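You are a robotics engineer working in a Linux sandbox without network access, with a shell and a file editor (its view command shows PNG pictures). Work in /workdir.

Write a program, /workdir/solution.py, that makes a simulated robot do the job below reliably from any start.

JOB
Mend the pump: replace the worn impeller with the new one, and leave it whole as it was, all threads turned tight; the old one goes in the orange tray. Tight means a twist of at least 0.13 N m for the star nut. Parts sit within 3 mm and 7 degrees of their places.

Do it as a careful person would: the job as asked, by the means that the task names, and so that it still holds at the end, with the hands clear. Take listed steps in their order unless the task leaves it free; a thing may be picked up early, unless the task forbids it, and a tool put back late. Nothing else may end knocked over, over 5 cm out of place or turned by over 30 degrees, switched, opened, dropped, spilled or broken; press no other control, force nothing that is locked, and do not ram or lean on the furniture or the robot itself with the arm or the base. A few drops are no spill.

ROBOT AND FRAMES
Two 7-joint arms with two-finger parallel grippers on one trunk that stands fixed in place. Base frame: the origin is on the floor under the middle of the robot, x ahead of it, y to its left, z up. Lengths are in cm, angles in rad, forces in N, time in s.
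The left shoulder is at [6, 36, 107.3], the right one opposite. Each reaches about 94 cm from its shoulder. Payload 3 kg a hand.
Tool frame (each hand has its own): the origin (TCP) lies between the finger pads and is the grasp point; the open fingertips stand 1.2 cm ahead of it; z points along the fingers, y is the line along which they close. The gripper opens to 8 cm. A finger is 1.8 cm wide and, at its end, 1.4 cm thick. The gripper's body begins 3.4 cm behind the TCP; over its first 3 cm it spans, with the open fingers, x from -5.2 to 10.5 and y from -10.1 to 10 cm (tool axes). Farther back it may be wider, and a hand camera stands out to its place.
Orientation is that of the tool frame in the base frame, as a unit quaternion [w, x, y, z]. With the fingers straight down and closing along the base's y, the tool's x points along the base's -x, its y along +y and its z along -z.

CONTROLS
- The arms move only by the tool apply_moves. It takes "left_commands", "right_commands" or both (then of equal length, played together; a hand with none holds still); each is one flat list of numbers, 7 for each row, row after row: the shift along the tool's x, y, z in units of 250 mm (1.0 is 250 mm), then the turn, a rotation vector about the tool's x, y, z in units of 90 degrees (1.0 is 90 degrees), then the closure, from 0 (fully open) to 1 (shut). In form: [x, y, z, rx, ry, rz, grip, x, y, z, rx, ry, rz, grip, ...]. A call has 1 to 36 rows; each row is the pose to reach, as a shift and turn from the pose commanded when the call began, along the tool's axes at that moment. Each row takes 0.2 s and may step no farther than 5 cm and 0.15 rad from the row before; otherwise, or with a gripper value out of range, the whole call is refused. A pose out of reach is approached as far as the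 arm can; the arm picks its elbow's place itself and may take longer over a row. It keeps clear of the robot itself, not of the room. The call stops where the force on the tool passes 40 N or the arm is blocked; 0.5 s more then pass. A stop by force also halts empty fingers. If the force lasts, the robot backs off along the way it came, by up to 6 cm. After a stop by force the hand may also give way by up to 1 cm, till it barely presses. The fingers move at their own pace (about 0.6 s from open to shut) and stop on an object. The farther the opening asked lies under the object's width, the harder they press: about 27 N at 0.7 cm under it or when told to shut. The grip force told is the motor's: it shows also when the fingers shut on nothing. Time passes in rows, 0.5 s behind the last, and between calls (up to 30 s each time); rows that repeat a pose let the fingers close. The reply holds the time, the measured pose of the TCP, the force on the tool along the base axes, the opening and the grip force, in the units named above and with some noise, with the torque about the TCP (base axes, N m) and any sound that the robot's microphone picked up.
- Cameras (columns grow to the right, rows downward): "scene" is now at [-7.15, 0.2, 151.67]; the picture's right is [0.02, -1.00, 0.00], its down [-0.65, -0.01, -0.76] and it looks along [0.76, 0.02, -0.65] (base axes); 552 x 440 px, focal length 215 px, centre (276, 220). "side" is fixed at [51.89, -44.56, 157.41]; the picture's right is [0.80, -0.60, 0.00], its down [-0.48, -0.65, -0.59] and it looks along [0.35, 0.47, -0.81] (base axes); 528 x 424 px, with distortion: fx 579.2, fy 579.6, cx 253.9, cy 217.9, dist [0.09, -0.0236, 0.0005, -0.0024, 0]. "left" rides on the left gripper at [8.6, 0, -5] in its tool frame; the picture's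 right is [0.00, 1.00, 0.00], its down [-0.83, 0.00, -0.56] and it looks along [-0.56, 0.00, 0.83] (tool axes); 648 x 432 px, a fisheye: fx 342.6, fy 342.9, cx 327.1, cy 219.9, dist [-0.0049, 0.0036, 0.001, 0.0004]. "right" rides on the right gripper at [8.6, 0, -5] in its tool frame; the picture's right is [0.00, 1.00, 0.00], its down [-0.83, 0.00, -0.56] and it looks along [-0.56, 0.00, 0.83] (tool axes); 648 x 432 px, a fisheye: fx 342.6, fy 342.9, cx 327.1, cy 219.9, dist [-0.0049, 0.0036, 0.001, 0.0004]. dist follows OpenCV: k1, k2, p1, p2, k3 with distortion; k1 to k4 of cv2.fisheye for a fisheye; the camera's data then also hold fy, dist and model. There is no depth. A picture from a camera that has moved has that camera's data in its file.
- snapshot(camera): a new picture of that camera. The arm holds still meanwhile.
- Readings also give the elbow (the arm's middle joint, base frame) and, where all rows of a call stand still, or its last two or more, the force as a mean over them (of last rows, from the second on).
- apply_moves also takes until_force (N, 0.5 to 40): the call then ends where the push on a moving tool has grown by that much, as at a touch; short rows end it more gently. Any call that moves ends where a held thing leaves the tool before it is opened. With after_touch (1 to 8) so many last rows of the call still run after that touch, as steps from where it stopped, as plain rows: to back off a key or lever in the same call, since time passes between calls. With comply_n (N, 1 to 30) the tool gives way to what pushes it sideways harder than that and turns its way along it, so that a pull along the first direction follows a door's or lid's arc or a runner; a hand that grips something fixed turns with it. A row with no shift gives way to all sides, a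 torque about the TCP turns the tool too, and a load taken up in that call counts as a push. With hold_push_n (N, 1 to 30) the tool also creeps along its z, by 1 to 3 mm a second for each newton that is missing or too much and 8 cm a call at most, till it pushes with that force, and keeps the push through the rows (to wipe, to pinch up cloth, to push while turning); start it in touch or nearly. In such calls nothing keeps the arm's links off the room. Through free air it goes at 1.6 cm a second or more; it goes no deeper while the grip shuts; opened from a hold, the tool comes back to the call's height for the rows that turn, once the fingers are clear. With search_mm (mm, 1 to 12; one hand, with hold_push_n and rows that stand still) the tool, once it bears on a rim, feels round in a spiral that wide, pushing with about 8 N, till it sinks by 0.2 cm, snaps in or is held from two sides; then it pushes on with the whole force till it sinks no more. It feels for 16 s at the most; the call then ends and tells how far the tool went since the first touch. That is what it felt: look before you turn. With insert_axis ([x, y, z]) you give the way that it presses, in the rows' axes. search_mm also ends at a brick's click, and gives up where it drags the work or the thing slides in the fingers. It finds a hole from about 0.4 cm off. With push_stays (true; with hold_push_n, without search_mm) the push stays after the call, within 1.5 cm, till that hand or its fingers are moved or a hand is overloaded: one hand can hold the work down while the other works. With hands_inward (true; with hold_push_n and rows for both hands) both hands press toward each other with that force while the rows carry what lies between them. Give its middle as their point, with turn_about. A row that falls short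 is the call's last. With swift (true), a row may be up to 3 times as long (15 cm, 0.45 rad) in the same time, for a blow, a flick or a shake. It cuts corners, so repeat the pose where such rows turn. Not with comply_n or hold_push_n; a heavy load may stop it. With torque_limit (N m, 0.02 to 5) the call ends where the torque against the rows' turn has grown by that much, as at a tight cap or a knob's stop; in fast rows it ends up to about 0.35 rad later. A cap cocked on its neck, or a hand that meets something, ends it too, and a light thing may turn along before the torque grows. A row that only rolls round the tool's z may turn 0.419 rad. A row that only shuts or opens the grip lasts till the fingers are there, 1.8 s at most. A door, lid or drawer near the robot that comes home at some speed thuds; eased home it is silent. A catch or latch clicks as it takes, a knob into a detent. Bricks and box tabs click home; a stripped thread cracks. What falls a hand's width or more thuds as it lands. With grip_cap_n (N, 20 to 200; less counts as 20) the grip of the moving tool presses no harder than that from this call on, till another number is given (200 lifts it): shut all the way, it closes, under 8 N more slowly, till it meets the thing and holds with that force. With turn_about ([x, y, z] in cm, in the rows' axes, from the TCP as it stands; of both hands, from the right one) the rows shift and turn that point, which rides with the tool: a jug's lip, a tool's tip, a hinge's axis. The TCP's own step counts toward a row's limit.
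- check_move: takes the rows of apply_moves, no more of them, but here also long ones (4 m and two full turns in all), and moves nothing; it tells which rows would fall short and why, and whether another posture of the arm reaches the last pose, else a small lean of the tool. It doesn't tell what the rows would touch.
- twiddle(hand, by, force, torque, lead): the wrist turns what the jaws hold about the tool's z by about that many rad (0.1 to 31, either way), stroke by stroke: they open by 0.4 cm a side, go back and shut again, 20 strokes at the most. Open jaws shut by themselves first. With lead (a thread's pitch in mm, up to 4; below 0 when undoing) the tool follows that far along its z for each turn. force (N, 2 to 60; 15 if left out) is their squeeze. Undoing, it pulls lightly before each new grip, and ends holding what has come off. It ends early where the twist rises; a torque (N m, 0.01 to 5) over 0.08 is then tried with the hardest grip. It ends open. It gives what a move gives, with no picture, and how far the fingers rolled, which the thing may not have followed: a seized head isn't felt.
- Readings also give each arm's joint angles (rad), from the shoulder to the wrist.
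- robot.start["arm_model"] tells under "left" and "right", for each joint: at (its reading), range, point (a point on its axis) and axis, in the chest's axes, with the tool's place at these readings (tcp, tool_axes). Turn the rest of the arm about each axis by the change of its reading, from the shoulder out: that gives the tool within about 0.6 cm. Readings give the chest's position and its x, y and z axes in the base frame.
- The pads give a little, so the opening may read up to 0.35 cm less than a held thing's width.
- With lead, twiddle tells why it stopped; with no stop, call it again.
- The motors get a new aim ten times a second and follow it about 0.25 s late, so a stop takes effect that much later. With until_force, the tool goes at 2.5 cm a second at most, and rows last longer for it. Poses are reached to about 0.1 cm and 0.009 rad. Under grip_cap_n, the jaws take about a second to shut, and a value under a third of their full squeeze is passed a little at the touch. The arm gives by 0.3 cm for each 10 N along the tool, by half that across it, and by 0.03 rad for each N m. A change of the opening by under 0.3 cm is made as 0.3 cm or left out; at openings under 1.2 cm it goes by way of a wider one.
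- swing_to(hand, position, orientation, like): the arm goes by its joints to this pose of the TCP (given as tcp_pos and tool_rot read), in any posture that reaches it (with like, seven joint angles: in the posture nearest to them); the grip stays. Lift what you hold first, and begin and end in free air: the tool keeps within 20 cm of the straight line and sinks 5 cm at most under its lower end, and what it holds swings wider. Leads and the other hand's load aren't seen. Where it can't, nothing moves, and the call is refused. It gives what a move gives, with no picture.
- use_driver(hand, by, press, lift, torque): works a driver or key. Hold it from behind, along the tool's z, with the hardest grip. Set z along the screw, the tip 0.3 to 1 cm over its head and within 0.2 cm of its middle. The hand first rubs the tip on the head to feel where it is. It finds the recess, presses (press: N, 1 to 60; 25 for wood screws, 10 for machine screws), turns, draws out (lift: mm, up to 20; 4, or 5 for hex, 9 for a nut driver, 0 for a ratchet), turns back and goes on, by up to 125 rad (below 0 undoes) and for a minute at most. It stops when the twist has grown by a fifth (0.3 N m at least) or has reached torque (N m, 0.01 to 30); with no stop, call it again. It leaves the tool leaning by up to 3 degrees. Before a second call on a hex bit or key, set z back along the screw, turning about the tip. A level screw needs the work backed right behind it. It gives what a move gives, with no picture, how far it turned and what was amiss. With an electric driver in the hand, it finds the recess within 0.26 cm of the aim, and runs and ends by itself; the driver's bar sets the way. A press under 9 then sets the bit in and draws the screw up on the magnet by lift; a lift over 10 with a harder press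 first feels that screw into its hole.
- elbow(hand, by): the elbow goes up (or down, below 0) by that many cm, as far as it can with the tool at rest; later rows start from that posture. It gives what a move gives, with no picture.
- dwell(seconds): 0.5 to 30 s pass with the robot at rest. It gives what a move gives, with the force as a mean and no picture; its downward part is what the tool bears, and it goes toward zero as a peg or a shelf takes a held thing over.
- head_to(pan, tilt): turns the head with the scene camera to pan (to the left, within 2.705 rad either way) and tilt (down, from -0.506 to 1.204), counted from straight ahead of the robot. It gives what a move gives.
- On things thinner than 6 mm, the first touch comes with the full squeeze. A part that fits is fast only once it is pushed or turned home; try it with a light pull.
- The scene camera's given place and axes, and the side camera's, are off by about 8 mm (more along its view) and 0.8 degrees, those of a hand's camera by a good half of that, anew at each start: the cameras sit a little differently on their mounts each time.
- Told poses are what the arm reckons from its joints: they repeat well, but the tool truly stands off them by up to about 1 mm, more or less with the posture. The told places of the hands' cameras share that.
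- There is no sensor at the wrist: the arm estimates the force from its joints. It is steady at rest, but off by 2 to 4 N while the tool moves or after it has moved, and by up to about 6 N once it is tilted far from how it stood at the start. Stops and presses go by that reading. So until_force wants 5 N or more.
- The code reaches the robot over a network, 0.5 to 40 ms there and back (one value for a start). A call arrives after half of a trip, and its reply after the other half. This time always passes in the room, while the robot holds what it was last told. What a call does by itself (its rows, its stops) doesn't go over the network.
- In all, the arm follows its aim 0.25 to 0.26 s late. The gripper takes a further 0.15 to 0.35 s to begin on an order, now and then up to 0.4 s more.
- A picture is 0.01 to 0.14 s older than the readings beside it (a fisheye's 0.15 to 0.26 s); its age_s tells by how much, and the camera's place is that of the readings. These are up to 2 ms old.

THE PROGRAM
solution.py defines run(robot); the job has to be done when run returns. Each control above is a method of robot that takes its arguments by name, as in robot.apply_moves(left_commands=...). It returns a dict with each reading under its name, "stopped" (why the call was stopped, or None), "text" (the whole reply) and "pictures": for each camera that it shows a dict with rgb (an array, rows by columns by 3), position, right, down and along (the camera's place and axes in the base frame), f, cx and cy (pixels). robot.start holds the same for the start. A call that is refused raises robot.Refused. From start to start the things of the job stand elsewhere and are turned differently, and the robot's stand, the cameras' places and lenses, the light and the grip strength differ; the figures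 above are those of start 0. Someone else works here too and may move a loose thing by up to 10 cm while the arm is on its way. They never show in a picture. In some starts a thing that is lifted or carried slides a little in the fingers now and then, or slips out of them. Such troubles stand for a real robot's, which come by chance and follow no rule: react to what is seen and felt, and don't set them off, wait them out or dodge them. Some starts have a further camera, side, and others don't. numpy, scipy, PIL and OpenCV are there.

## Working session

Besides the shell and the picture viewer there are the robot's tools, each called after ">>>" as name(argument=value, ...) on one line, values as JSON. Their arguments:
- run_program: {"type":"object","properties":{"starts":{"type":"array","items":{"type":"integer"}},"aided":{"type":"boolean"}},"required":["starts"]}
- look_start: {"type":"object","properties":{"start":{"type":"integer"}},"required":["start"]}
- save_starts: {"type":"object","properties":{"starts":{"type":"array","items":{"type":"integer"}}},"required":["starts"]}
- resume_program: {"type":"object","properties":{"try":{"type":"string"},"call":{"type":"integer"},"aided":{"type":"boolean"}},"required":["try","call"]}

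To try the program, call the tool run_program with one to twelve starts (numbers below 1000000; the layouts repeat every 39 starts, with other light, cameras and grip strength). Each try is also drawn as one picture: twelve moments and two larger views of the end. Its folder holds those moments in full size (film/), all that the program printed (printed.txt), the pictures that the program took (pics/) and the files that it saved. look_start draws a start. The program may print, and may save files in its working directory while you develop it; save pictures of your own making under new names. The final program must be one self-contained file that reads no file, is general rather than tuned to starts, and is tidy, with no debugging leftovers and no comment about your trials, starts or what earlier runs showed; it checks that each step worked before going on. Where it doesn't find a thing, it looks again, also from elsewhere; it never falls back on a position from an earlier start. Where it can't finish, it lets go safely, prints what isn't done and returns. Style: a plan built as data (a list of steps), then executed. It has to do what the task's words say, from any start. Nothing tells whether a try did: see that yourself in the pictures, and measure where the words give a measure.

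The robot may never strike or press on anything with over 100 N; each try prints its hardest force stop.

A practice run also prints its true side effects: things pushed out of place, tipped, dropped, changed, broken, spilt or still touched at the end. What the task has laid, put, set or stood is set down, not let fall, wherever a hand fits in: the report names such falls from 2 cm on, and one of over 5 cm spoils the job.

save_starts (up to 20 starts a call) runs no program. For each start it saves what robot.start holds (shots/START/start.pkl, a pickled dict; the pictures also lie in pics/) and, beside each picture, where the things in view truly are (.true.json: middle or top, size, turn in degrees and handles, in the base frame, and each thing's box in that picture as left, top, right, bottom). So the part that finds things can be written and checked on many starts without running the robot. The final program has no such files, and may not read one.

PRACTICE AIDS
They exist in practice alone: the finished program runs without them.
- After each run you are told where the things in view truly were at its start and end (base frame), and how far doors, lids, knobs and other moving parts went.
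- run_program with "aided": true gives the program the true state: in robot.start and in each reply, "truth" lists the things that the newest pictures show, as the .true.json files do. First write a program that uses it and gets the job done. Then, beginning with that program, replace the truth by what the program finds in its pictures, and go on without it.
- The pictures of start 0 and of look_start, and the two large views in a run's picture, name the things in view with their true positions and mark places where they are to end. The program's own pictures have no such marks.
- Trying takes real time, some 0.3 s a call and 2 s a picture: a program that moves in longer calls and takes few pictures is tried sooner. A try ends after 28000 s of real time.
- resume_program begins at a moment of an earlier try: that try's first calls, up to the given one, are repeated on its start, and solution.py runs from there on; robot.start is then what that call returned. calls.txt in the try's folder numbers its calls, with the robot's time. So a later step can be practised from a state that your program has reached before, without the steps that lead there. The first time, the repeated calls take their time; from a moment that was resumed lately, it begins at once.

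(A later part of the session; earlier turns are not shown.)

```bash
cd /workdir; ls; ls dev dev/src; wc -l dev/src/*; cat dev/build.sh; cat dev/hook.py; cat dev/ed.py
```

```text
__pycache__
dev
pics
runs
shots
solution.py
start0
dev:
build.sh
cal.pkl
dims.py
e1.py
e10.py
e11.py
e2.py
e3.py
e4.py
e4b.py
e5.py
e6.py
e7.py
e9.py
ed.py
f.sh
handview.py
hook.py
layouts.pkl
lib.py
mont.py
o.png
recs.py
rp.py
src
src_017
src_018
src_old
summ.py
t1.py
t10.py
t11.py
t12.py
t13.py
t14.py
t15.py
t16.py
t17.py
t18.py
t19.py
t2.py
t20.py
t21.py
t22.py
t23.py
t24.py
t25.py
t3.py
t4.py
t5.py
t6.py
t7.py
t8.py
t9.py
tints.pkl
tq.py
tq2.py
tr.py
v.png
v2.png
vt.py
x1.py

dev/src:
a_geom.py
b_parts.py
c_view.py
d_bench.py
e_hand.py
f_plan.py
g_job.py
  199 dev/src/a_geom.py
  119 dev/src/b_parts.py
  291 dev/src/c_view.py
  182 dev/src/d_bench.py
  127 dev/src/e_hand.py
   98 dev/src/f_plan.py
  453 dev/src/g_job.py
 1469 total
#!/bin/bash
cd /workdir; cat dev/src/*.py > solution.py; [ "$1" = clean ] || cat dev/hook.py >> solution.py; [ -n "$2" ] && cat $2 >> solution.py; python3 -m py_compile solution.py && wc -l solution.py


# ======================================================================= DEV HOOK
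import pickle as _pk, time as _tm, traceback as _tb, builtins as _bi, sys as _sy
cv2.setNumThreads(1)
_LOG=[]; _NOW=[0.0]; _PIC=[0]; _TRUTH=[[]]; _T0=_tm.time()
_dbg=open('debug.txt','w')
def _d(*a): _bi.print('%7.1f'%_NOW[0],*a,file=_dbg); _dbg.flush()
def print(*a):
    _d('##',*a)
    if a[0].startswith(('  trouble','Not done')): _bi.print('%.0f'%_NOW[0],_STEP[0],*a)
    elif not a[0].startswith(' '): _STEP[0]=a[0]
_STEP=['']
def _r(x,n=2): return np.round(np.asarray(x,float),n).tolist()
class _Spy:
    def __init__(s,robot): s._r=robot; s.start=robot.start; s.Refused=robot.Refused
    def __getattr__(s,name):
        f=getattr(s._r,name)
        def g(**kw):
            r=f(**kw); e=dict(name=name,truth=r.get('truth'),t=r.get('time_s',_NOW[0]),step=_STEP[0]); _NOW[0]=e['t']
            if r.get('truth'): _TRUTH[0]=r['truth']
            for k in r:
                if k.endswith(('tcp_pos','tool_rot','finger_gap','_force','torque','angles')): e[k]=r[k]
            if name=='snapshot':
                e['pic']=dict(r['pictures'][kw['camera']]); _d('pic',len(_LOG)+1)
                e['pic']['rgb']=cv2.imencode('.png',e['pic']['rgb'])[1]; e['state']=_state()
            if name=='apply_moves':
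                h='left' if 'left_commands' in kw else 'right'; R=Rotation.from_quat(np.roll(r[h+'_tool_rot'],-1)).as_matrix()
                heard=[l for l in r['text'].split('\n') if l.startswith('heard')]
                _d('  %d %s n%d'%(len(_LOG)+1,h[0],len(kw[h+'_commands'])//7),_r(r[h+'_tcp_pos']),'yaw %.0f lean %.0f'%(math.degrees(heading(R)),math.degrees(math.acos(min(1,-R[2,2])))),'gap',r[h+'_finger_gap'],'F',_r(r[h+'_force'],1),{k:v for k,v in kw.items() if not k.endswith(('commands','axis'))} or '',r['stopped'] or '',*heard)
                e['stopped']=r['stopped']; e['heard']=heard; e['kw']=kw
                if 'search_mm' in kw: _d('      ',r['text'][-420:].replace('\n',' | '))
            _LOG.append(e); return r
        return g
_JOB=[None]
def _state():
    j=_JOB[0]; b=j.bench
    th=lambda t: t and (t.kind.name,t.frame.copy(),SLOTS.index(t.slot) if t.slot else None)
    return dict(level=b.level,pump=b.pump,board=b.board and (b.board.frame,b.board.half),things=[th(t) for t in b.things],
                hands=[dict(tool=h.tool,gap=h.gap,opening=h.opening,mount=h.mount,cal=h.calibrated,load=th(h.load),firm=h.firm) for h in j.hands])
_init=Job.__init__
def _ji(self,robot): _init(self,robot); _JOB[0]=self
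Job.__init__=_ji
_fit=fit
def fit(sightings,frames,spread,slide=0):
    x,sh=_fit(sightings,frames,spread,slide)
    f=_sy._getframe(1); who=f.f_code.co_name
    if who=='fit_standing': who=f.f_back.f_code.co_name
    _d('    fit',who,_r(x[:9],3),_r(sh)); return x,sh
_upd=Bench.update; _LAST=['']
def _u(self,*a,**k):
    _upd(self,*a,**k); s=' '.join('%s(%.0f,%.0f)'%(t.kind.name[:4],*t.frame[:2,3]) for t in self.things if not t.slot)
    if s!=_LAST[0]: _d('    things',s)
    _LAST[0]=s
Bench.update=_u
_run=run
def run(robot):
    try: _run(_Spy(robot))
    except Exception: _bi.print(_tb.format_exc()[-900:]); _d(_tb.format_exc())
    finally:
        _pk.dump(dict(log=_LOG,start={k:v for k,v in robot.start.items() if k!='pictures'},state=_state()),open('log.pkl','wb'))
        _bi.print('end t=%.0f real=%.0f cpu=%.0f rss=%d'%(_NOW[0],_tm.time()-_T0,_tm.process_time(),__import__('resource').getrusage(0).ru_maxrss//1024))
def sub(f,a,b,n=1):
    p='/workdir/dev/src/'+f; s=open(p).read()
    assert s.count(a)==n,(f,a,s.count(a)); open(p,'w').write(s.replace(a,b))
def between(f,a,b,new):
    p='/workdir/dev/src/'+f; s=open(p).read()
    i=s.index(a); j=s.index(b,i); open(p,'w').write(s[:i]+new+s[j:])
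```

```bash
cd /workdir; cat dev/src/g_job.py
```

```text
# ------------------------------------------------------------------ the work

SNUG, TIGHT = 0.07, 0.13
TWIST_MARGINS = np.linspace(0.06, 0.02, 12)


class Job:
    """The steps of the job. Each looks at how things stand, so that it can be repeated."""

    def __init__(self, robot):
        self.robot = robot
        self.bench = Bench()
        self.hands = self.left, self.right = Hand(robot, "left"), Hand(robot, "right")

    # Getting about and looking.

    def travel(self, hand, goal, opening=None):
        start, end = route(self.bench, hand, goal)
        if opening is None or abs(opening - hand.opening) < 0.1:
            hand.move(start, end, goal)
            return
        if start[2, 3] > hand.tool[2, 3] + 0.1:
            hand.move(start)
        hand.opening = opening
        hand.move(end, goal)
        hand.jaws(opening)

    def use(self, hand):
        """Get the other hand out of the way, and this one's camera ready."""
        for other in self.hands:
            if other is not hand and apart(other.tool, other.rest) > 2:
                self.travel(other, raised(other.tool, max(self.bench.level + 16 - other.tool[2, 3], 0)))
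                self.travel(other, other.rest)
        if not hand.calibrated:
            self.calibrate(hand)

    def look(self, hand):
        """Take a picture and note what it shows of the loose things and of the hand's load."""
        view = hand.look()
        if hand.load:
            self.measure_load(hand, view)
            view = view.behind(placed(hand.load.kind.shape, hand.tool @ hand.load.frame), 8)
        self.bench.update(view, hand.load and hand.load.kind)
        return view

    def measure_load(self, hand, view):
        load = hand.load

        def moved(x):
            return pose(x[:3], spin(x[3:])) @ load.frame

        x, (share,) = fit([Sighting(view, load.kind.shape)],
                          lambda x: [invert(view.camera) @ hand.tool @ moved(x)],
                          (0.1, 0.05, 0.12, 0.003, 0.01, 0.03), slide=14)
        hand.firm = hand.firm and share > 0.3 and abs(x[0]) < 0.2 and -0.3 < x[2] < 0.5
        if hand.firm:
            load.frame = moved(x)

    def approach(self, hand, choose, height, seen=lambda view: None, opening=None):
        """Hover over the tool pose that choose gives, until a look from there bears it out."""
        tool = choose()
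        for _ in range(4):
            if tool is None:
                raise Trouble("the hand has no way to get there")
            self.travel(hand, raised(tool, height), opening)
            seen(self.look(hand))
            tool, before = choose(), tool
            if tool is not None and apart(tool, before) < 0.7 and np.allclose(
                    tool[:3, :3], before[:3, :3], atol=0.25):
                hand.move(raised(tool, height))
                return tool
        raise Trouble("things keep changing")

    def overview(self, hand, offset=(0, 0), yaw=0.0, height=31):
        return hand.within_reach(downward(
            apply(self.bench.board.frame, (offset[0] - 2.5, offset[1], height)), yaw))

    def round_the_pump(self, hand):
        """Tool poses that show the pump from three sides."""
        above = self.bench.pump[:3, 3] + 9.3 * UP
        middle = hand.middle_roll(self.bench.pump)
        return [hand.within_reach(downward(above, middle + hand.outward * radians(turn))
                                  @ pose((0, aside, 0)))
                for turn, aside in ((95, -2.5), (-5, 3.5), (-105, -2.5))]

    # Finding things.

    def find_board(self):
        views = [View(self.robot.start["pictures"][name]) for name in ("left", "right", "scene")]
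        pans = [0.0, 0.5, -0.5]
        while views or pans:
            if not views:
                self.robot.head_to(pan=pans.pop(0), tilt=0.7)
                views = [View(self.robot.snapshot(camera="scene")["pictures"]["scene"])]
            self.bench.board = find_board(views.pop(0), self.bench.level)
            if self.bench.board:
                self.right.move(self.right.rest)
                return
        raise Trouble("the job board is not to be seen")

    def find_pump(self):
        bench, hand = self.bench, self.left
        for offset in ((0, 0), (-4, 10), (-4, -10)):
            hand.move(self.overview(hand, offset))
            view = hand.look()
            bench.board = find_board(view, bench.level) or bench.board
            if bench.find_pump(copy.copy(view)):
                bench.update(view)
                return
        bench.pump = None
        raise Trouble("the pump is not to be seen")

    def touch_board(self):
        """Feel the board's height with the shut fingers."""
        bench, hand = self.bench, self.left
        tool = self.approach(hand, lambda: placing(
            bench, hand, Thing(KEEPER, invert(grasp(KEEPER, pose(), 0, 0))),
            bench.free_spots(KEEPER, [hand])), 6, opening=0)
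        if hand.feel(raised(tool, -5), 0.2) < 0.3:
            raise Trouble("the fingers do not meet the board")
        touch = hand.tool
        hand.move(raised(touch, 0.6))
        if hand.feel(raised(touch, -0.8), 0.1) < 0.3:
            raise Trouble("the fingers do not meet the board again")
        rise = hand.tool[2, 3] - 1.2 - bench.level
        bench.level += rise
        bench.pump = raised(bench.pump, rise)
        for thing in bench.things:
            thing.frame = raised(thing.frame, 0 if thing.slot else rise)

    def calibrate(self, hand):
        """Find how the hand's camera sits on its mount, and with the first hand the pump's pose."""
        bench, sightings = self.bench, []
        for tool in self.round_the_pump(hand)[::-1] + [self.overview(hand)]:
            self.travel(hand, tool, opening=8)
            sightings.append(Sighting(hand.look(), bench.pump_shape()))
        unsure, fits = 0.03 if self.left.calibrated else 1.0, []
        for depth in (0, 1.3, -1.3):
            fits.append(fit_mount(sightings, pose((0, 0, depth)), bench.pump, unsure))
            if fits[-1][0] > 0.66:
                break
        share, mount, pump = max(fits, key=lambda found: found[0])
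        if share < 0.52:
            raise Trouble("the pictures of the pump do not agree")
        if not self.left.calibrated:
            bench.things = [thing for thing in bench.things if thing.slot]
        hand.mount, hand.calibrated, bench.pump = mount, True, pump

    def take_stock(self):
        """Look from one place after another until every thing is accounted for."""
        bench, hand = self.bench, self.left
        self.use(hand)
        lookouts = [self.overview(hand), *self.round_the_pump(hand)]
        lookouts += [self.overview(hand, (x, y), radians(yaw), 18)
                     for x, y, yaw in ((2, 18, 0), (8, 8, -150), (8, -8, -150), (2, -16, 0))]
        for tool in lookouts:
            self.travel(hand, tool, opening=8)
            view = self.look(hand)
            for slot, kind in itertools.product(SLOTS, bench.missing()):
                if kind in slot.kinds and kind in bench.missing() and not bench.in_slot(slot) \
                        and tool[2, 3] < bench.level + 15:
                    bench.things += filter(None, [bench.in_its_slot(view, kind, slot)])
            if not bench.missing():
                return
        raise Trouble(f"the {bench.missing()[0].name} is not to be seen")

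    def find(self, kind):
        """The loose thing of a kind that is nearest to the pump."""
        if not self.bench.loose(kind):
            raise Trouble(f"the {kind.name} is not on the board")
        return min(self.bench.loose(kind), key=lambda thing: apart(thing.frame, self.bench.pump))

    # Handling parts.

    def pick(self, hand, thing, targets):
        """Grasp a thing in a way that suits the targets, and lift it clear."""
        bench, kind = self.bench, thing.kind
        self.use(hand)
        tool = self.approach(hand, lambda: picking(bench, hand, thing, targets), HOVER,
                             lambda view: bench.locate(view, thing), kind.width + PLAY)
        if hand.feel(tool, 0.5, force=8) > 0.25:
            raise Trouble(f"the fingers met something above the {kind.name}")
        hand.move(tool)
        hand.jaws(0)
        if not hand.holds(kind):
            raise Trouble(f"the fingers missed the {kind.name}")
        frame = invert(hand.tool) @ bench.where(thing)
        frame[1, 3] = 0
        if thing.slot:
            self.pull_off(hand, thing)
        bench.things.remove(thing)
        hand.load, hand.firm = Thing(kind, frame), True
        hand.move(raised(hand.tool, 0 if thing.slot else 1.5))

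    def pull_off(self, hand, thing):
        """Draw a part off its shaft or studs, and back down if the pump's weight comes with it."""
        start, unloaded = hand.tool, hand.upthrust
        for height in (1.0, thing.slot.pin + 0.8):
            if hand.feel(raised(start, height), 0.3, force=14) > 0.4 or hand.upthrust < unloaded - 5.5:
                hand.feel(start, 0.3, force=14)
                raise Trouble(f"the {thing.kind.name} does not come off")

    def fetch(self, thing, targets):
        """Pick a thing up with a hand that can take it to a target, by way of the other if need be."""
        bench = self.bench
        for handed_on in (False, True):
            for hand in self.hands:
                if picking(bench, hand, thing, targets) is not None:
                    self.pick(hand, thing, targets)
                    return hand
            spots = bench.free_spots(thing.kind, self.hands)
            able = [hand for hand in self.hands if picking(bench, hand, thing, spots) is not None]
            if handed_on or not able:
                raise Trouble(f"neither hand can take the {thing.kind.name} there")
            self.pick(able[0], thing, spots)
            thing = self.set_down(able[0], lambda: bench.free_spots(thing.kind, self.hands))

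    def let_go(self, hand, thing):
        """Open the fingers round what they hold, which is now this thing, and look at it."""
        hand.load = None
        self.bench.things.append(thing)
        hand.jaws(thing.kind.width + PLAY)
        hand.move(raised(hand.tool, HOVER))
        view = self.look(hand)
        if thing.slot or not self.bench.in_tray(thing.frame):
            self.bench.locate(view, thing)
        return thing

    def set_down(self, hand, spots, seen=lambda view: None):
        """Stand the hand's load on the best of the places that spots gives."""
        bench, load = self.bench, hand.load
        tool = self.approach(hand, lambda: placing(bench, hand, load, spots()), 3, seen)
        if hand.feel(raised(tool, 0.5), 0.5) < 0.15:
            hand.feel(raised(tool, -1), 0.15)
        if hand.tool[2, 3] > tool[2, 3] + 0.9:
            raise Trouble(f"the {load.kind.name} does not come to stand")
        frame = hand.tool @ load.frame
        return self.let_go(hand, Thing(load.kind, upright((*frame[:2, 3], bench.floor(frame)),
                                                         heading(frame))))

    def park(self, hand):
        kind = hand.load.kind
        self.set_down(hand, lambda: self.bench.free_spots(kind, [hand]))

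    def insert(self, hand, slot):
        """Slide the hand's load onto its shaft or studs."""
        bench, load = self.bench, hand.load
        for search_mm in (2, 3, 4):
            tool = self.approach(hand, lambda: placing(bench, hand, load, [bench.pump @ slot.seat]),
                                 slot.pin + 1, bench.refit_pump)
            if not hand.firm:
                raise Trouble(f"the {load.kind.name} has slid in the fingers")
            home = raised(tool, slot.thread)
            for force in (6, 8):
                if hand.tool[2, 3] > home[2, 3] + 0.2:
                    hand.feel(raised(home, -0.4), 0.2, force)
            if hand.tool[2, 3] > home[2, 3] + 0.2:
                hand.play([(np.eye(4), 0)] * 2, hold_push_n=6, search_mm=search_mm,
                          insert_axis=(-UP @ hand.tool[:3, :3]).tolist())
            down = hand.tool[2, 3] < home[2, 3] + 0.25 and apart(hand.tool, home) < 0.42
            if down and (not slot.snaps or self.snap(hand, home)):
                return self.let_go(hand, Thing(load.kind, raised(slot.seat, slot.thread), slot))
        raise Trouble(f"the {load.kind.name} does not go on")

    def snap(self, hand, home):
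        """Push the hand's load home; True once it is heard to snap in."""
        hand.heard = ""
        for force in (23, 30):
            hand.feel(raised(home, -1.4), 0.1, force)
            if "snap" in hand.heard:
                return True
        return False

    def reach_nut(self, nut, way):
        """Bring the open fingers round a nut on its stud; gives the stroke that turns it."""
        bench, hand = self.bench, self.left
        self.use(hand)
        self.approach(hand, lambda: stroke(bench, hand, nut, way)[0], HOVER,
                      lambda view: bench.locate(view, nut), NUT.width + PLAY)
        tool, back = stroke(bench, hand, nut, way)
        hand.jaws(STROKE_OPENING)
        hand.move(raised(tool, 2.5))
        if hand.feel(tool, 0.4, force=8) > 0.25:
            raise Trouble("the fingers met something above the nut")
        return tool, back

    def spin_nut(self, tool, back, turns, **options):
        """Turn the nut by quick strokes until they are stopped; gives the turns that are left."""
        hand = self.left
        while turns > 0:
            hand.move(tool)
            steps = hand.turn(back, 4)
            rows = ([(step, STROKE_OPENING) for step in steps[1:]]
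                    + [(step, 1.2) for step in steps[::-1]] + [(steps[0], STROKE_OPENING)])
            if not hand.play(rows * 3, swift=True, **options):
                hand.jaws(STROKE_OPENING)
                break
            turns -= 3 * abs(back) / math.tau
        return turns

    def wring(self, tool, back, wanted):
        """Turn the nut on by one slow stroke, or until it resists; gives the twist that it bore."""
        hand = self.left
        hand.move(turned(tool, back))
        step = hand.turn(-NOTCH, 1)[1]
        hand.play([(step, STROKE_OPENING)])
        idle = hand.twist
        hand.jaws(0)
        for _ in range(round(back / NOTCH) - 1):
            if not hand.play([(step, 0)]) or hand.twist - idle > wanted + 0.03:
                break
        held = hand.twist
        hand.jaws(STROKE_OPENING)
        return held - hand.twist

    def turn_down(self, nut, wanted):
        """Do a nut up until it bears a twist, with a margin for the arm's coarse sense of it."""
        tool, back = self.reach_nut(nut, -1)
        thread = nut.slot.thread
        turns = thread / THREAD_PITCH if nut.lift() > thread / 2 else 0
        for margin in TWIST_MARGINS:
            turns = max(self.spin_nut(tool, back, turns, torque_limit=0.3), 0.5)
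            twist = self.wring(tool, back, wanted + margin)
            if twist >= wanted + margin:
                break
        else:
            raise Trouble("the nut does not come to bear")
        nut.frame = nut.slot.seat
        self.left.move(raised(self.left.tool, HOVER))
        self.bench.locate(self.look(self.left), nut)
        if not nut.is_on():
            raise Trouble("the nut has not gone down")
        print(f"  it bears a twist of {twist:.2f} N m")

    # The steps.

    def unscrew(self, nut):
        tool, back = self.reach_nut(nut, 1)
        thread = nut.slot.thread
        turns = thread / THREAD_PITCH + 0.6 if nut.lift() < thread / 2 else 2
        if self.spin_nut(tool, back, turns) > 0:
            raise Trouble(f"the nut does not turn: {self.left.stopped}")
        nut.frame = raised(nut.slot.seat, thread)

    def take_off(self, slot):
        thing = self.bench.in_slot(slot)
        if thing:
            if slot.thread:
                self.unscrew(thing)
            self.park(self.fetch(thing, self.bench.free_spots(thing.kind, [self.left])))

    def discard(self):
        bench = self.bench
        worn = next((thing for thing in bench.things if thing.kind is WORN), None) or self.find(WORN)
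        tray = self.find(TRAY)
        if worn.slot or not bench.in_tray(worn.frame):
            self.set_down(self.fetch(worn, bench.tray_spots()), bench.tray_spots,
                          lambda view: bench.locate(view, tray))
        if not bench.in_tray(self.find(WORN).frame):
            raise Trouble("the worn impeller is not in the tray")

    def put_on(self, slot):
        bench, lift = self.bench, slot.thread + 0.25
        thing = bench.in_slot(slot)
        if not (thing and thing.is_on(lift)):
            thing = thing or self.find(slot.kinds[0])
            if not self.insert(self.fetch(thing, [bench.pump @ slot.seat]), slot).is_on(lift):
                raise Trouble(f"the {thing.kind.name} is not home")

    def screw_on(self, slot, twist):
        """Put a nut on its stud, unless it is there, and do it up to a twist."""
        self.put_on(slot)
        self.turn_down(self.bench.in_slot(slot), twist)

    def check(self):
        """See that the housing and the nuts sit home, and the worn impeller is in the tray."""
        bench, hand = self.bench, self.left
        self.take_stock()
        self.discard()
        self.use(hand)
        self.travel(hand, self.round_the_pump(hand)[0], opening=8)
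        view = self.look(hand)
        for slot in (HOUSING_SLOT, *NUT_SLOTS):
            thing = bench.in_slot(slot)
            if thing:
                bench.locate(view, thing)
            if not (thing and thing.is_on()):
                raise Trouble(f"the {slot.kinds[0].name} does not sit home")

    def free_hands(self):
        """Open fingers that squeeze something in place, and set down what is carried."""
        for hand in self.hands:
            if hand.load:
                self.park(hand)
            elif hand.gap > hand.opening + 0.3:
                hand.jaws(hand.gap + 0.5)

    def recover(self):
        self.free_hands()
        if self.left.calibrated:
            self.take_stock()

    def withdraw(self):
        self.free_hands()
        for hand in self.hands:
            if self.bench.pump is not None:
                self.travel(hand, raised(hand.tool, max(self.bench.level + 16 - hand.tool[2, 3], 0)))
            hand.move(hand.rest)


# ------------------------------------------------------------------ the plan

ATTEMPTS = 6
NUTS = list(enumerate(NUT_SLOTS, 1))
PLAN = [
    ("find the job board", Job.find_board),
    ("find the pump", Job.find_pump),
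    ("feel the board's height", Job.touch_board),
    ("find the loose things", Job.take_stock),
    *[(f"take off star nut {number}", Job.take_off, slot) for number, slot in NUTS],
    ("take off the housing", Job.take_off, HOUSING_SLOT),
    ("pull off the keeper", Job.take_off, KEEPER_SLOT),
    ("put the worn impeller in the tray", Job.discard),
    ("put on the new impeller", Job.put_on, IMPELLER_SLOT),
    ("press on the keeper", Job.put_on, KEEPER_SLOT),
    ("put on the housing", Job.put_on, HOUSING_SLOT),
    *[(f"screw on star nut {number}", Job.screw_on, slot, SNUG) for number, slot in NUTS],
    *[(f"tighten star nut {number}", Job.screw_on, slot, TIGHT) for number, slot in NUTS],
    ("check the work", Job.check),
]


def attempt(robot, action, *arguments):
    """Run an action; True if it went without trouble."""
    try:
        action(*arguments)
        return True
    except (Trouble, robot.Refused) as trouble:
        print(f"  trouble: {trouble}")
        return False


def run(robot):
    job = Job(robot)
    for index, (title, step, *arguments) in enumerate(PLAN):
        print(title)
        for failed in range(ATTEMPTS):
            if (not failed or attempt(robot, job.recover)) and attempt(robot, step, job, *arguments):
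                break
        else:
            print("Not done:", "; ".join(title for title, *_ in PLAN[index:]))
            break
    attempt(robot, job.withdraw)
```

```bash
cd /workdir; cat dev/src/e_hand.py dev/src/f_plan.py; cat dev/x1.py; cat dev/t10.py; cat dev/t25.py
```

```text
# ------------------------------------------------------------------- a hand

class Hand:
    """One arm with its gripper and camera."""

    def __init__(self, robot, side):
        self.robot, self.side = robot, side
        start = robot.start
        self.shoulder = (np.array(start["arm_model"][side]["point"][0]) @ start["chest axes"]
                         + start["chest position"])
        self.outward = 1 if side == "left" else -1
        self.rest = downward(self.shoulder + (39, 2 * self.outward, -2))
        self.heard = ""
        self.read(start)
        self.eye = apply(invert(self.tool), start["pictures"][side]["position"])
        self.opening = self.gap
        self.mount, self.calibrated = np.eye(4), False
        self.load, self.firm = None, True

    def read(self, reply):
        position, (w, x, y, z), self.gap, (_, _, self.upthrust), (_, _, self.twist) = (
            reply[f"{self.side}_{key}"]
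            for key in ("tcp_pos", "tool_rot", "finger_gap", "force", "torque"))
        self.tool = pose(position, Rotation.from_quat((x, y, z, w)).as_matrix())
        self.stopped = reply["stopped"]
        self.heard += "".join(line for line in reply["text"].splitlines() if line.startswith("heard"))

    def bearing(self, frame):
        """The heading from the shoulder to a pose."""
        x, y, _ = frame[:3, 3] - self.shoulder
        return math.atan2(y, x)

    def middle_roll(self, frame):
        """The tool's heading there with the wrist in the middle of its range."""
        return self.bearing(frame) - self.outward * radians(45)

    def roll(self, tool):
        """The tool's heading, counted the way the wrist can go."""
        middle = self.middle_roll(tool)
        return middle + wrap(heading(tool) - middle)

    def overreach(self, tool):
        """How much too far the wrist would be from the shoulder."""
        axis = tool[:3, 2]
        wrist = tool[:3, 3] - 20.7 * axis - self.shoulder
        along = wrist @ axis
        return math.hypot(np.linalg.norm(wrist - along * axis) - 8.8, along) - 70.8

    def reaches(self, tool, spare=0.0):
        return (self.overreach(tool) < -spare
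                and abs(self.roll(tool) - self.middle_roll(tool)) < radians(145))

    def within_reach(self, tool):
        """The pose, drawn toward the shoulder as far as it has to be."""
        bearing = self.bearing(tool)
        excess = max(self.overreach(tool) - 0.3, 0)
        return shifted(tool, -excess * np.array([math.cos(bearing), math.sin(bearing), 0]))

    def holds(self, kind):
        return self.opening == 0 and kind.width - 0.45 < self.gap < kind.width + 0.35

    def shape(self):
        """All that moves with the tool, with room for empty fingers to open."""
        if self.load:
            return hand_shape(self.load.kind.width) + placed(self.load.kind.shape, self.load.frame)
        return [box((-1.1, 1.1), (-6.4, 6.4), (-3.4, 1.2))] + hand_shape(0)[4:]

    def line(self, start, goal, step):
        """Tool poses at most a step apart from start to goal."""
        first, last = self.roll(start), self.roll(goal)
        lean = turned(start, -first)[:3, :3]
        change = rotvec(lean.T @ turned(goal, -last)[:3, :3])
        way = goal[:3, 3] - start[:3, 3]
        count = 1 + int(max(np.linalg.norm(way) / step,
                            (abs(last - first) + np.linalg.norm(change)) / 0.13))
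        return [self.within_reach(turned(pose(start[:3, 3] + part * way, lean @ spin(part * change)),
                                         first + part * (last - first)))
                for part in np.arange(1, count + 1) / count]

    def play(self, rows, **options):
        """Run rows of (pose from the tool as it stands, opening); False if they were stopped."""
        numbers = [[*step[:3, 3] / 25, *rotvec(step[:3, :3]) / radians(90), 1 - min(opening, 8) / 8]
                   for step, opening in rows]
        commands = {f"{self.side}_commands": np.ravel(numbers).tolist()}
        self.read(self.robot.apply_moves(**commands, **options))
        self.opening = rows[-1][1]
        if self.load and not self.holds(self.load.kind):
            name, self.load = self.load.kind.name, None
            raise Trouble(f"the {name} has slipped out of the fingers")
        return not self.stopped

    def follow(self, path, **options):
        """Go through tool poses; False if it was stopped."""
        return all(self.play([(invert(self.tool) @ tool, self.opening) for tool in path[at:at + 20]],
                             **options) for at in range(0, len(path), 20))

    def move(self, *goals):
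        """Go through free air by straight lines, and come to rest."""
        step = 1.0 if self.load else 3.5
        path = sum((self.line(*leg, step) for leg in zip((self.tool, *goals), goals)), [])
        for _ in range(2):
            if not self.follow(path + [goals[-1]] * 2):
                raise Trouble(f"the {self.side} hand was stopped: {self.stopped}")
            if np.linalg.norm(self.tool[:3, 3] - goals[-1][:3, 3]) < 0.5:
                return
            path = self.line(self.tool, goals[-1], step)
        raise Trouble(f"the {self.side} hand fell short")

    def feel(self, goal, step, force=6):
        """Go straight toward a pose until something resists; gives the way that is left."""
        self.follow(self.line(self.tool, goal, step), until_force=force)
        return np.linalg.norm(goal[:3, 3] - self.tool[:3, 3])

    def jaws(self, opening):
        self.play([(np.eye(4), opening)])

    def turn(self, angle, count):
        """Steps that turn the tool about the upright line through its TCP."""
        axis = UP @ self.tool[:3, :3]
        return [pose(rotation=spin(axis * angle * part / count)) for part in range(count + 1)]

    def look(self):
        picture = self.robot.snapshot(camera=self.side)["pictures"][self.side]
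        fingers = placed(hand_shape(round(self.gap, 1))[:4], self.tool)
        return View(picture, self.mount).behind(fingers, 5)


# -------------------------------------------------- choosing poses and routes

HOVER = 4.0
PLAY = 0.9
STROKE_OPENING = 2.45
NOTCH = radians(6)
YAWS = np.radians(np.arange(-180, 180, 10))
PITCHES = np.radians((0, 11, -11, 22, -22, 27, -33))


def ranked(bench, hand, tools, kind, but=None, spare=0.0):
    """Those of the tool poses that the hand can take, the roomiest and easiest first."""
    tools = [tool for tool in tools if hand.reaches(tool, spare)]
    if not tools:
        return []
    points, shape = bench.obstacles(but), hand_shape(kind.width + PLAY, tip=0.9)
    rooms = [bench.room(placed(shape, tool), points, 0.15) for tool in tools]
    merits = [(min(room, 1.2) - 0.25 * abs(hand.roll(tool) - hand.bearing(tool))
               - 0.15 * abs(hand.roll(tool) - hand.roll(hand.tool)), tool)
              for room, tool in zip(rooms, tools) if room > 0.25]
    return [tool for _, tool in sorted(merits, key=lambda pair: -pair[0])]


def underfoot(load, tip):
    """The level frame, in the tool's, on which a held part stands when tipped by an angle."""
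    frame = pose(load.frame[:3, 3], spin((0, tip, 0)) @ load.frame[:3, :3])
    lowest = hull(placed(load.kind.shape, invert(frame) @ load.frame))[:, 2].min()
    return frame @ pose((0, 0, min(lowest, 0)))


def placing(bench, hand, load, targets, but=None, spare=0.0):
    """The best tool pose that stands a held part on the first target where it can, or None."""
    for tip, target in itertools.product(load.kind.tips, targets):
        hold = invert(underfoot(load, tip))
        turns = [0] if load.kind.period else YAWS - heading(target @ hold)
        tools = [turned(target, turn) @ hold for turn in turns]
        for tool in ranked(bench, hand, tools, load.kind, but, spare):
            return tool
    return None


def picking(bench, hand, thing, targets):
    """The least leaning grasp that sees a thing and can take it to a target, or None.

    Some reach and some tipping are kept in reserve for when the target is seen from close by.
    """
    kind, frame = thing.kind, bench.where(thing)
    others = placed(bench.pump_shape(but=thing), bench.pump)
    top = apply(frame, [(0, 0, kind.ledge + 1.6)])
    for pitch in PITCHES:
        tools = ranked(bench, hand, [grasp(kind, frame, yaw, pitch) for yaw in YAWS], kind, thing)
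        tools = [tool for tool in tools
                 if not hidden(others, top, apply(raised(tool, HOVER), hand.eye))[0]]
        wary = replace(kind, tips=[tip for tip in kind.tips if abs(tip) <= abs(pitch)])
        for tool in tools if kind.period else tools[:1]:
            load = Thing(wary, invert(tool) @ frame)
            if placing(bench, hand, load, targets, thing, spare=0.3) is not None:
                return tool
    return None


def stroke(bench, hand, nut, way):
    """The tool pose where a wide stroke on a nut ends, and the turn back to its start.

    way is 1 to undo the nut and -1 to do it up.
    """
    frame = raised(bench.pump @ nut.slot.seat, 0.15)
    points, shape = bench.obstacles(nut), hand_shape(STROKE_OPENING)
    yaws = (round(hand.middle_roll(frame) / NOTCH) + np.arange(-24, 25)) * NOTCH
    strokes = []
    for pitch in PITCHES[:6]:
        tools = [grasp(NUT, frame, yaw, pitch) for yaw in yaws[::-way]]
        free = [hand.reaches(tool) and bench.room(placed(shape, tool), points, 0.15) > 0.2
                for tool in tools]
        for last, tool in enumerate(tools):
            notches = len(list(itertools.takewhile(bool, free[last:last + 17]))) - 1
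            merit = notches - 4 * abs(pitch) - 0.2 * abs(hand.roll(tool) - hand.roll(hand.tool))
            strokes.append((merit, notches, tool))
        if max(notches for _, notches, _ in strokes) >= 14:
            break
    _, notches, tool = max(strokes, key=lambda found: found[0])
    if notches < 7:
        raise Trouble("there is no room to turn the nut")
    return tool, -way * notches * NOTCH


def route(bench, hand, goal):
    """The two poses between which the hand crosses, as low as is safe, to a goal."""
    points, shape = bench.obstacles(), hand.shape()
    lowest = bench.level + (0 if hand.load else 7)
    for height in np.arange(lowest, bench.level + 32, 1.0):
        start, end = (raised(tool, max(height - tool[2, 3], 0)) for tool in (hand.tool, goal))
        if all(bench.room(placed(shape, tool), points, 0.7) > 0.7
               for tool in [start, end] + hand.line(start, end, 1.5)):
            return start, end
    raise Trouble("there is no way past the things on the board")



def _test(robot):
    robot.start["pictures"]={s:robot._r.snapshot(camera=s)["pictures"][s] for s in ("left","right")}
    job=Job(robot); hand=job.left; tool=hand.tool; back=radians(96)
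    def nuts(): return [(int(t['yaw']),t['foot_top_z'][1]) for t in _TRUTH[0] if t['name']=='star nut' and np.linalg.norm(np.array(t['centre'])-hand.tool[:3,3])<2.5], [t['yaw'] for t in _TRUTH[0] if t['name']=='pump housing']
    hand.look()
    def quick(n,**o):
        for k in range(n):
            hand.move(tool); steps=hand.turn(back,4); t0=_NOW[0]
            rows = ([(step, STROKE_OPENING) for step in steps[1:]] + [(step, 1.2) for step in steps[::-1]] + [(steps[0], STROKE_OPENING)])
            hand.play(rows*3,swift=True,**o); _bi.print('quick %.1f s'%(_NOW[0]-t0),nuts(),hand.stopped)
    def slow(**o):
        hand.move(turned(tool, back)); step = hand.turn(-NOTCH, 1)[1]
        hand.play([(step, STROKE_OPENING)],**o); idle=hand.twist; hand.jaws(0); T=[];G=[]; gf=_LOG[-1]['left_grasp_force']
        for _ in range(15):
            hand.play([(step,0)]); T.append(hand.twist); G.append(hand.gap)
        hand.jaws(STROKE_OPENING); base=(idle+hand.twist)/2
        _bi.print('slow gf',gf,_LOG[-2]['left_grasp_force'],nuts(),'T',[round(100*(t-base)) for t in T],'gap',[round(100*g-190) for g in G])
    quick(9); slow(); slow(); quick(3); slow(); slow(grip_cap_n=32); slow(grip_cap_n=200); _bi.print(repr(hand.heard))
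_run=_test
exec(open('/workdir/dev/vt.py').read().split('def mkview')[0])
L=pickle.load(open('/workdir/dev/layouts.pkl','rb'))
class Fake:
    def __init__(s,st): s.start=st
def desc(t): 
    if t is None: return 'NONE'
    p=-math.degrees(math.asin(t[2,0])); return '%.0f/%.0f'%(math.degrees(heading(t)),p)
for s in map(int,sys.argv[1:]) if sys.argv[1:] else range(39):
    t0=time.time()
    st=pickle.load(open(f'/workdir/shots/{s}/start.pkl','rb')); j=Job(Fake(st)); b=j.bench; h=j.left; l=L[s]
    b.level=75.1; b.pump=pose((*l['c'],79.7)); b.board=Prism(-1,0,half=(14.7,32.7),frame=pose((l['c'][0]-2.5,l['c'][1],75.1)))
    b.things=[Thing(sl.kinds[-1],sl.seat,sl) for sl in SLOTS]+[Thing(NEW,pose((*l['new'],75.1))),Thing(TRAY,upright((*l['tray'],75.1),radians(l['tyaw'])))]
    out=[]; h.tool=j.overview(h); j.right.tool=j.right.rest
    def go(h,t):
        a,e=route(b,h,t); bad=sum(h.overreach(q)>0.7 for q in h.line(a,e,2)); h.tool=t
        if bad: out.append('UNREACH%d'%bad)
    def carry(th,targets,slot=None):
        for hh in j.hands:
            t=picking(b,hh,th,targets)
            if t is not None: break
        else:
            out.append('relay'); sp=b.free_spots(th.kind,j.hands)
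            if not sp or not th.slot: out.append('RELAY'); b.things.remove(th); return
            carry(th,sp); return carry(b.things[-1],targets,slot)
        go(hh,raised(t,4)); ld=Thing(th.kind,invert(t)@b.where(th)); b.things.remove(th); hh.load=ld; hh.tool=raised(t,th.slot.pin+.8 if th.slot else 1.5)
        p=placing(b,hh,ld,targets); go(hh,raised(p,slot.pin+1 if slot else 3)); hh.load=None; hh.tool=raised(p,4)
        b.things.append(Thing(th.kind,slot.seat,slot) if slot else Thing(th.kind,p@ld.frame)); out.append(('R' if hh is j.right else '')+desc(t)+'>'+(desc(p) if th.kind is WORN else desc(p).split('/')[0]))
    for sl in NUT_SLOTS:
        t,a=stroke(b,h,b.in_slot(sl),1); out.append('[%s %.0f]'%(desc(t),math.degrees(a))); go(h,raised(t,4)); carry(b.in_slot(sl),b.free_spots(NUT,[h]))
    for sl in (HOUSING_SLOT,KEEPER_SLOT): carry(b.in_slot(sl),b.free_spots(b.in_slot(sl).kind,[h]))
    sp=[(t.frame[:2,3]-l['c']).round().astype(int).tolist() for t in b.things[-5:]]
    out.append('T'); carry(b.in_slot(IMPELLER_SLOT),b.tray_spots()); out.append('|')
    for sl in SLOTS if "RELAY" not in out else []: carry(j.find(sl.kinds[0]),[b.pump@sl.seat],sl)
    print(s,' '.join(out),'%.0fs'%(time.time()-t0))
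    if s in(0,25): print(sp)
# all slow strokes: torque readings, gap trace, how far the nut followed
import pickle,sys,glob,math,numpy as np
from scipy.spatial.transform import Rotation as R
out=[]
for f in sorted(sum((glob.glob(f'/workdir/runs/{p}_*/log.pkl') for p in sys.argv[1:]),[])):
    L=pickle.load(open(f,'rb'))['log']; run=f.split('/')[-2]
    def one(e): return e['name']=='apply_moves' and len(e['kw'].get('left_commands',[]))==7
    def shut(e): return one(e) and e['kw']['left_commands'][6]==1
    def nut(e):
        p=np.array(e['left_tcp_pos']); return min((t for t in e['truth'] if t['name']=='star nut'),key=lambda t:np.linalg.norm(t['centre']-p))
    def yaw(e):
        M=R.from_quat(np.roll(e['left_tool_rot'],-1)).as_matrix(); return math.degrees(math.atan2(-M[0,1],M[1,1])), math.degrees(math.acos(min(1,-M[2,2])))
    i=0
    while i<len(L):
        if L[i]['step'][:4] in('scre','tigh') and shut(L[i]) and i+1<len(L) and shut(L[i+1]):
            j=i
            while j<len(L) and shut(L[j]): j+=1
            if j>=len(L): break
            seq=L[i:j]; ny=np.degrees(np.unwrap(np.radians([nut(e)['yaw'] for e in seq]))); hy=np.degrees(np.unwrap(np.radians([yaw(e)[0] for e in seq])))
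            out.append(dict(run=run,t=L[i]['t'],step=L[i]['step'],grip=seq[0]['left_grasp_force'],lean=yaw(seq[0])[1],idle=L[i-1]['left_torque'][2],free=L[j]['left_torque'][2],
              T=np.array([e['left_torque'][2] for e in seq]),gap=np.array([e['left_finger_gap'] for e in seq]),ny=ny-ny[0],hy=hy-hy[0],z=nut(seq[-1])['foot_top_z'][1],nyaw=nut(seq[-1])['yaw'],
              F=np.array([e['left_force'] for e in seq]),Ffree=np.array(L[j]['left_force'])))
            i=j
        i+=1
pickle.dump(out,open('/tmp/wr.pkl','wb')); print(len(out))
```

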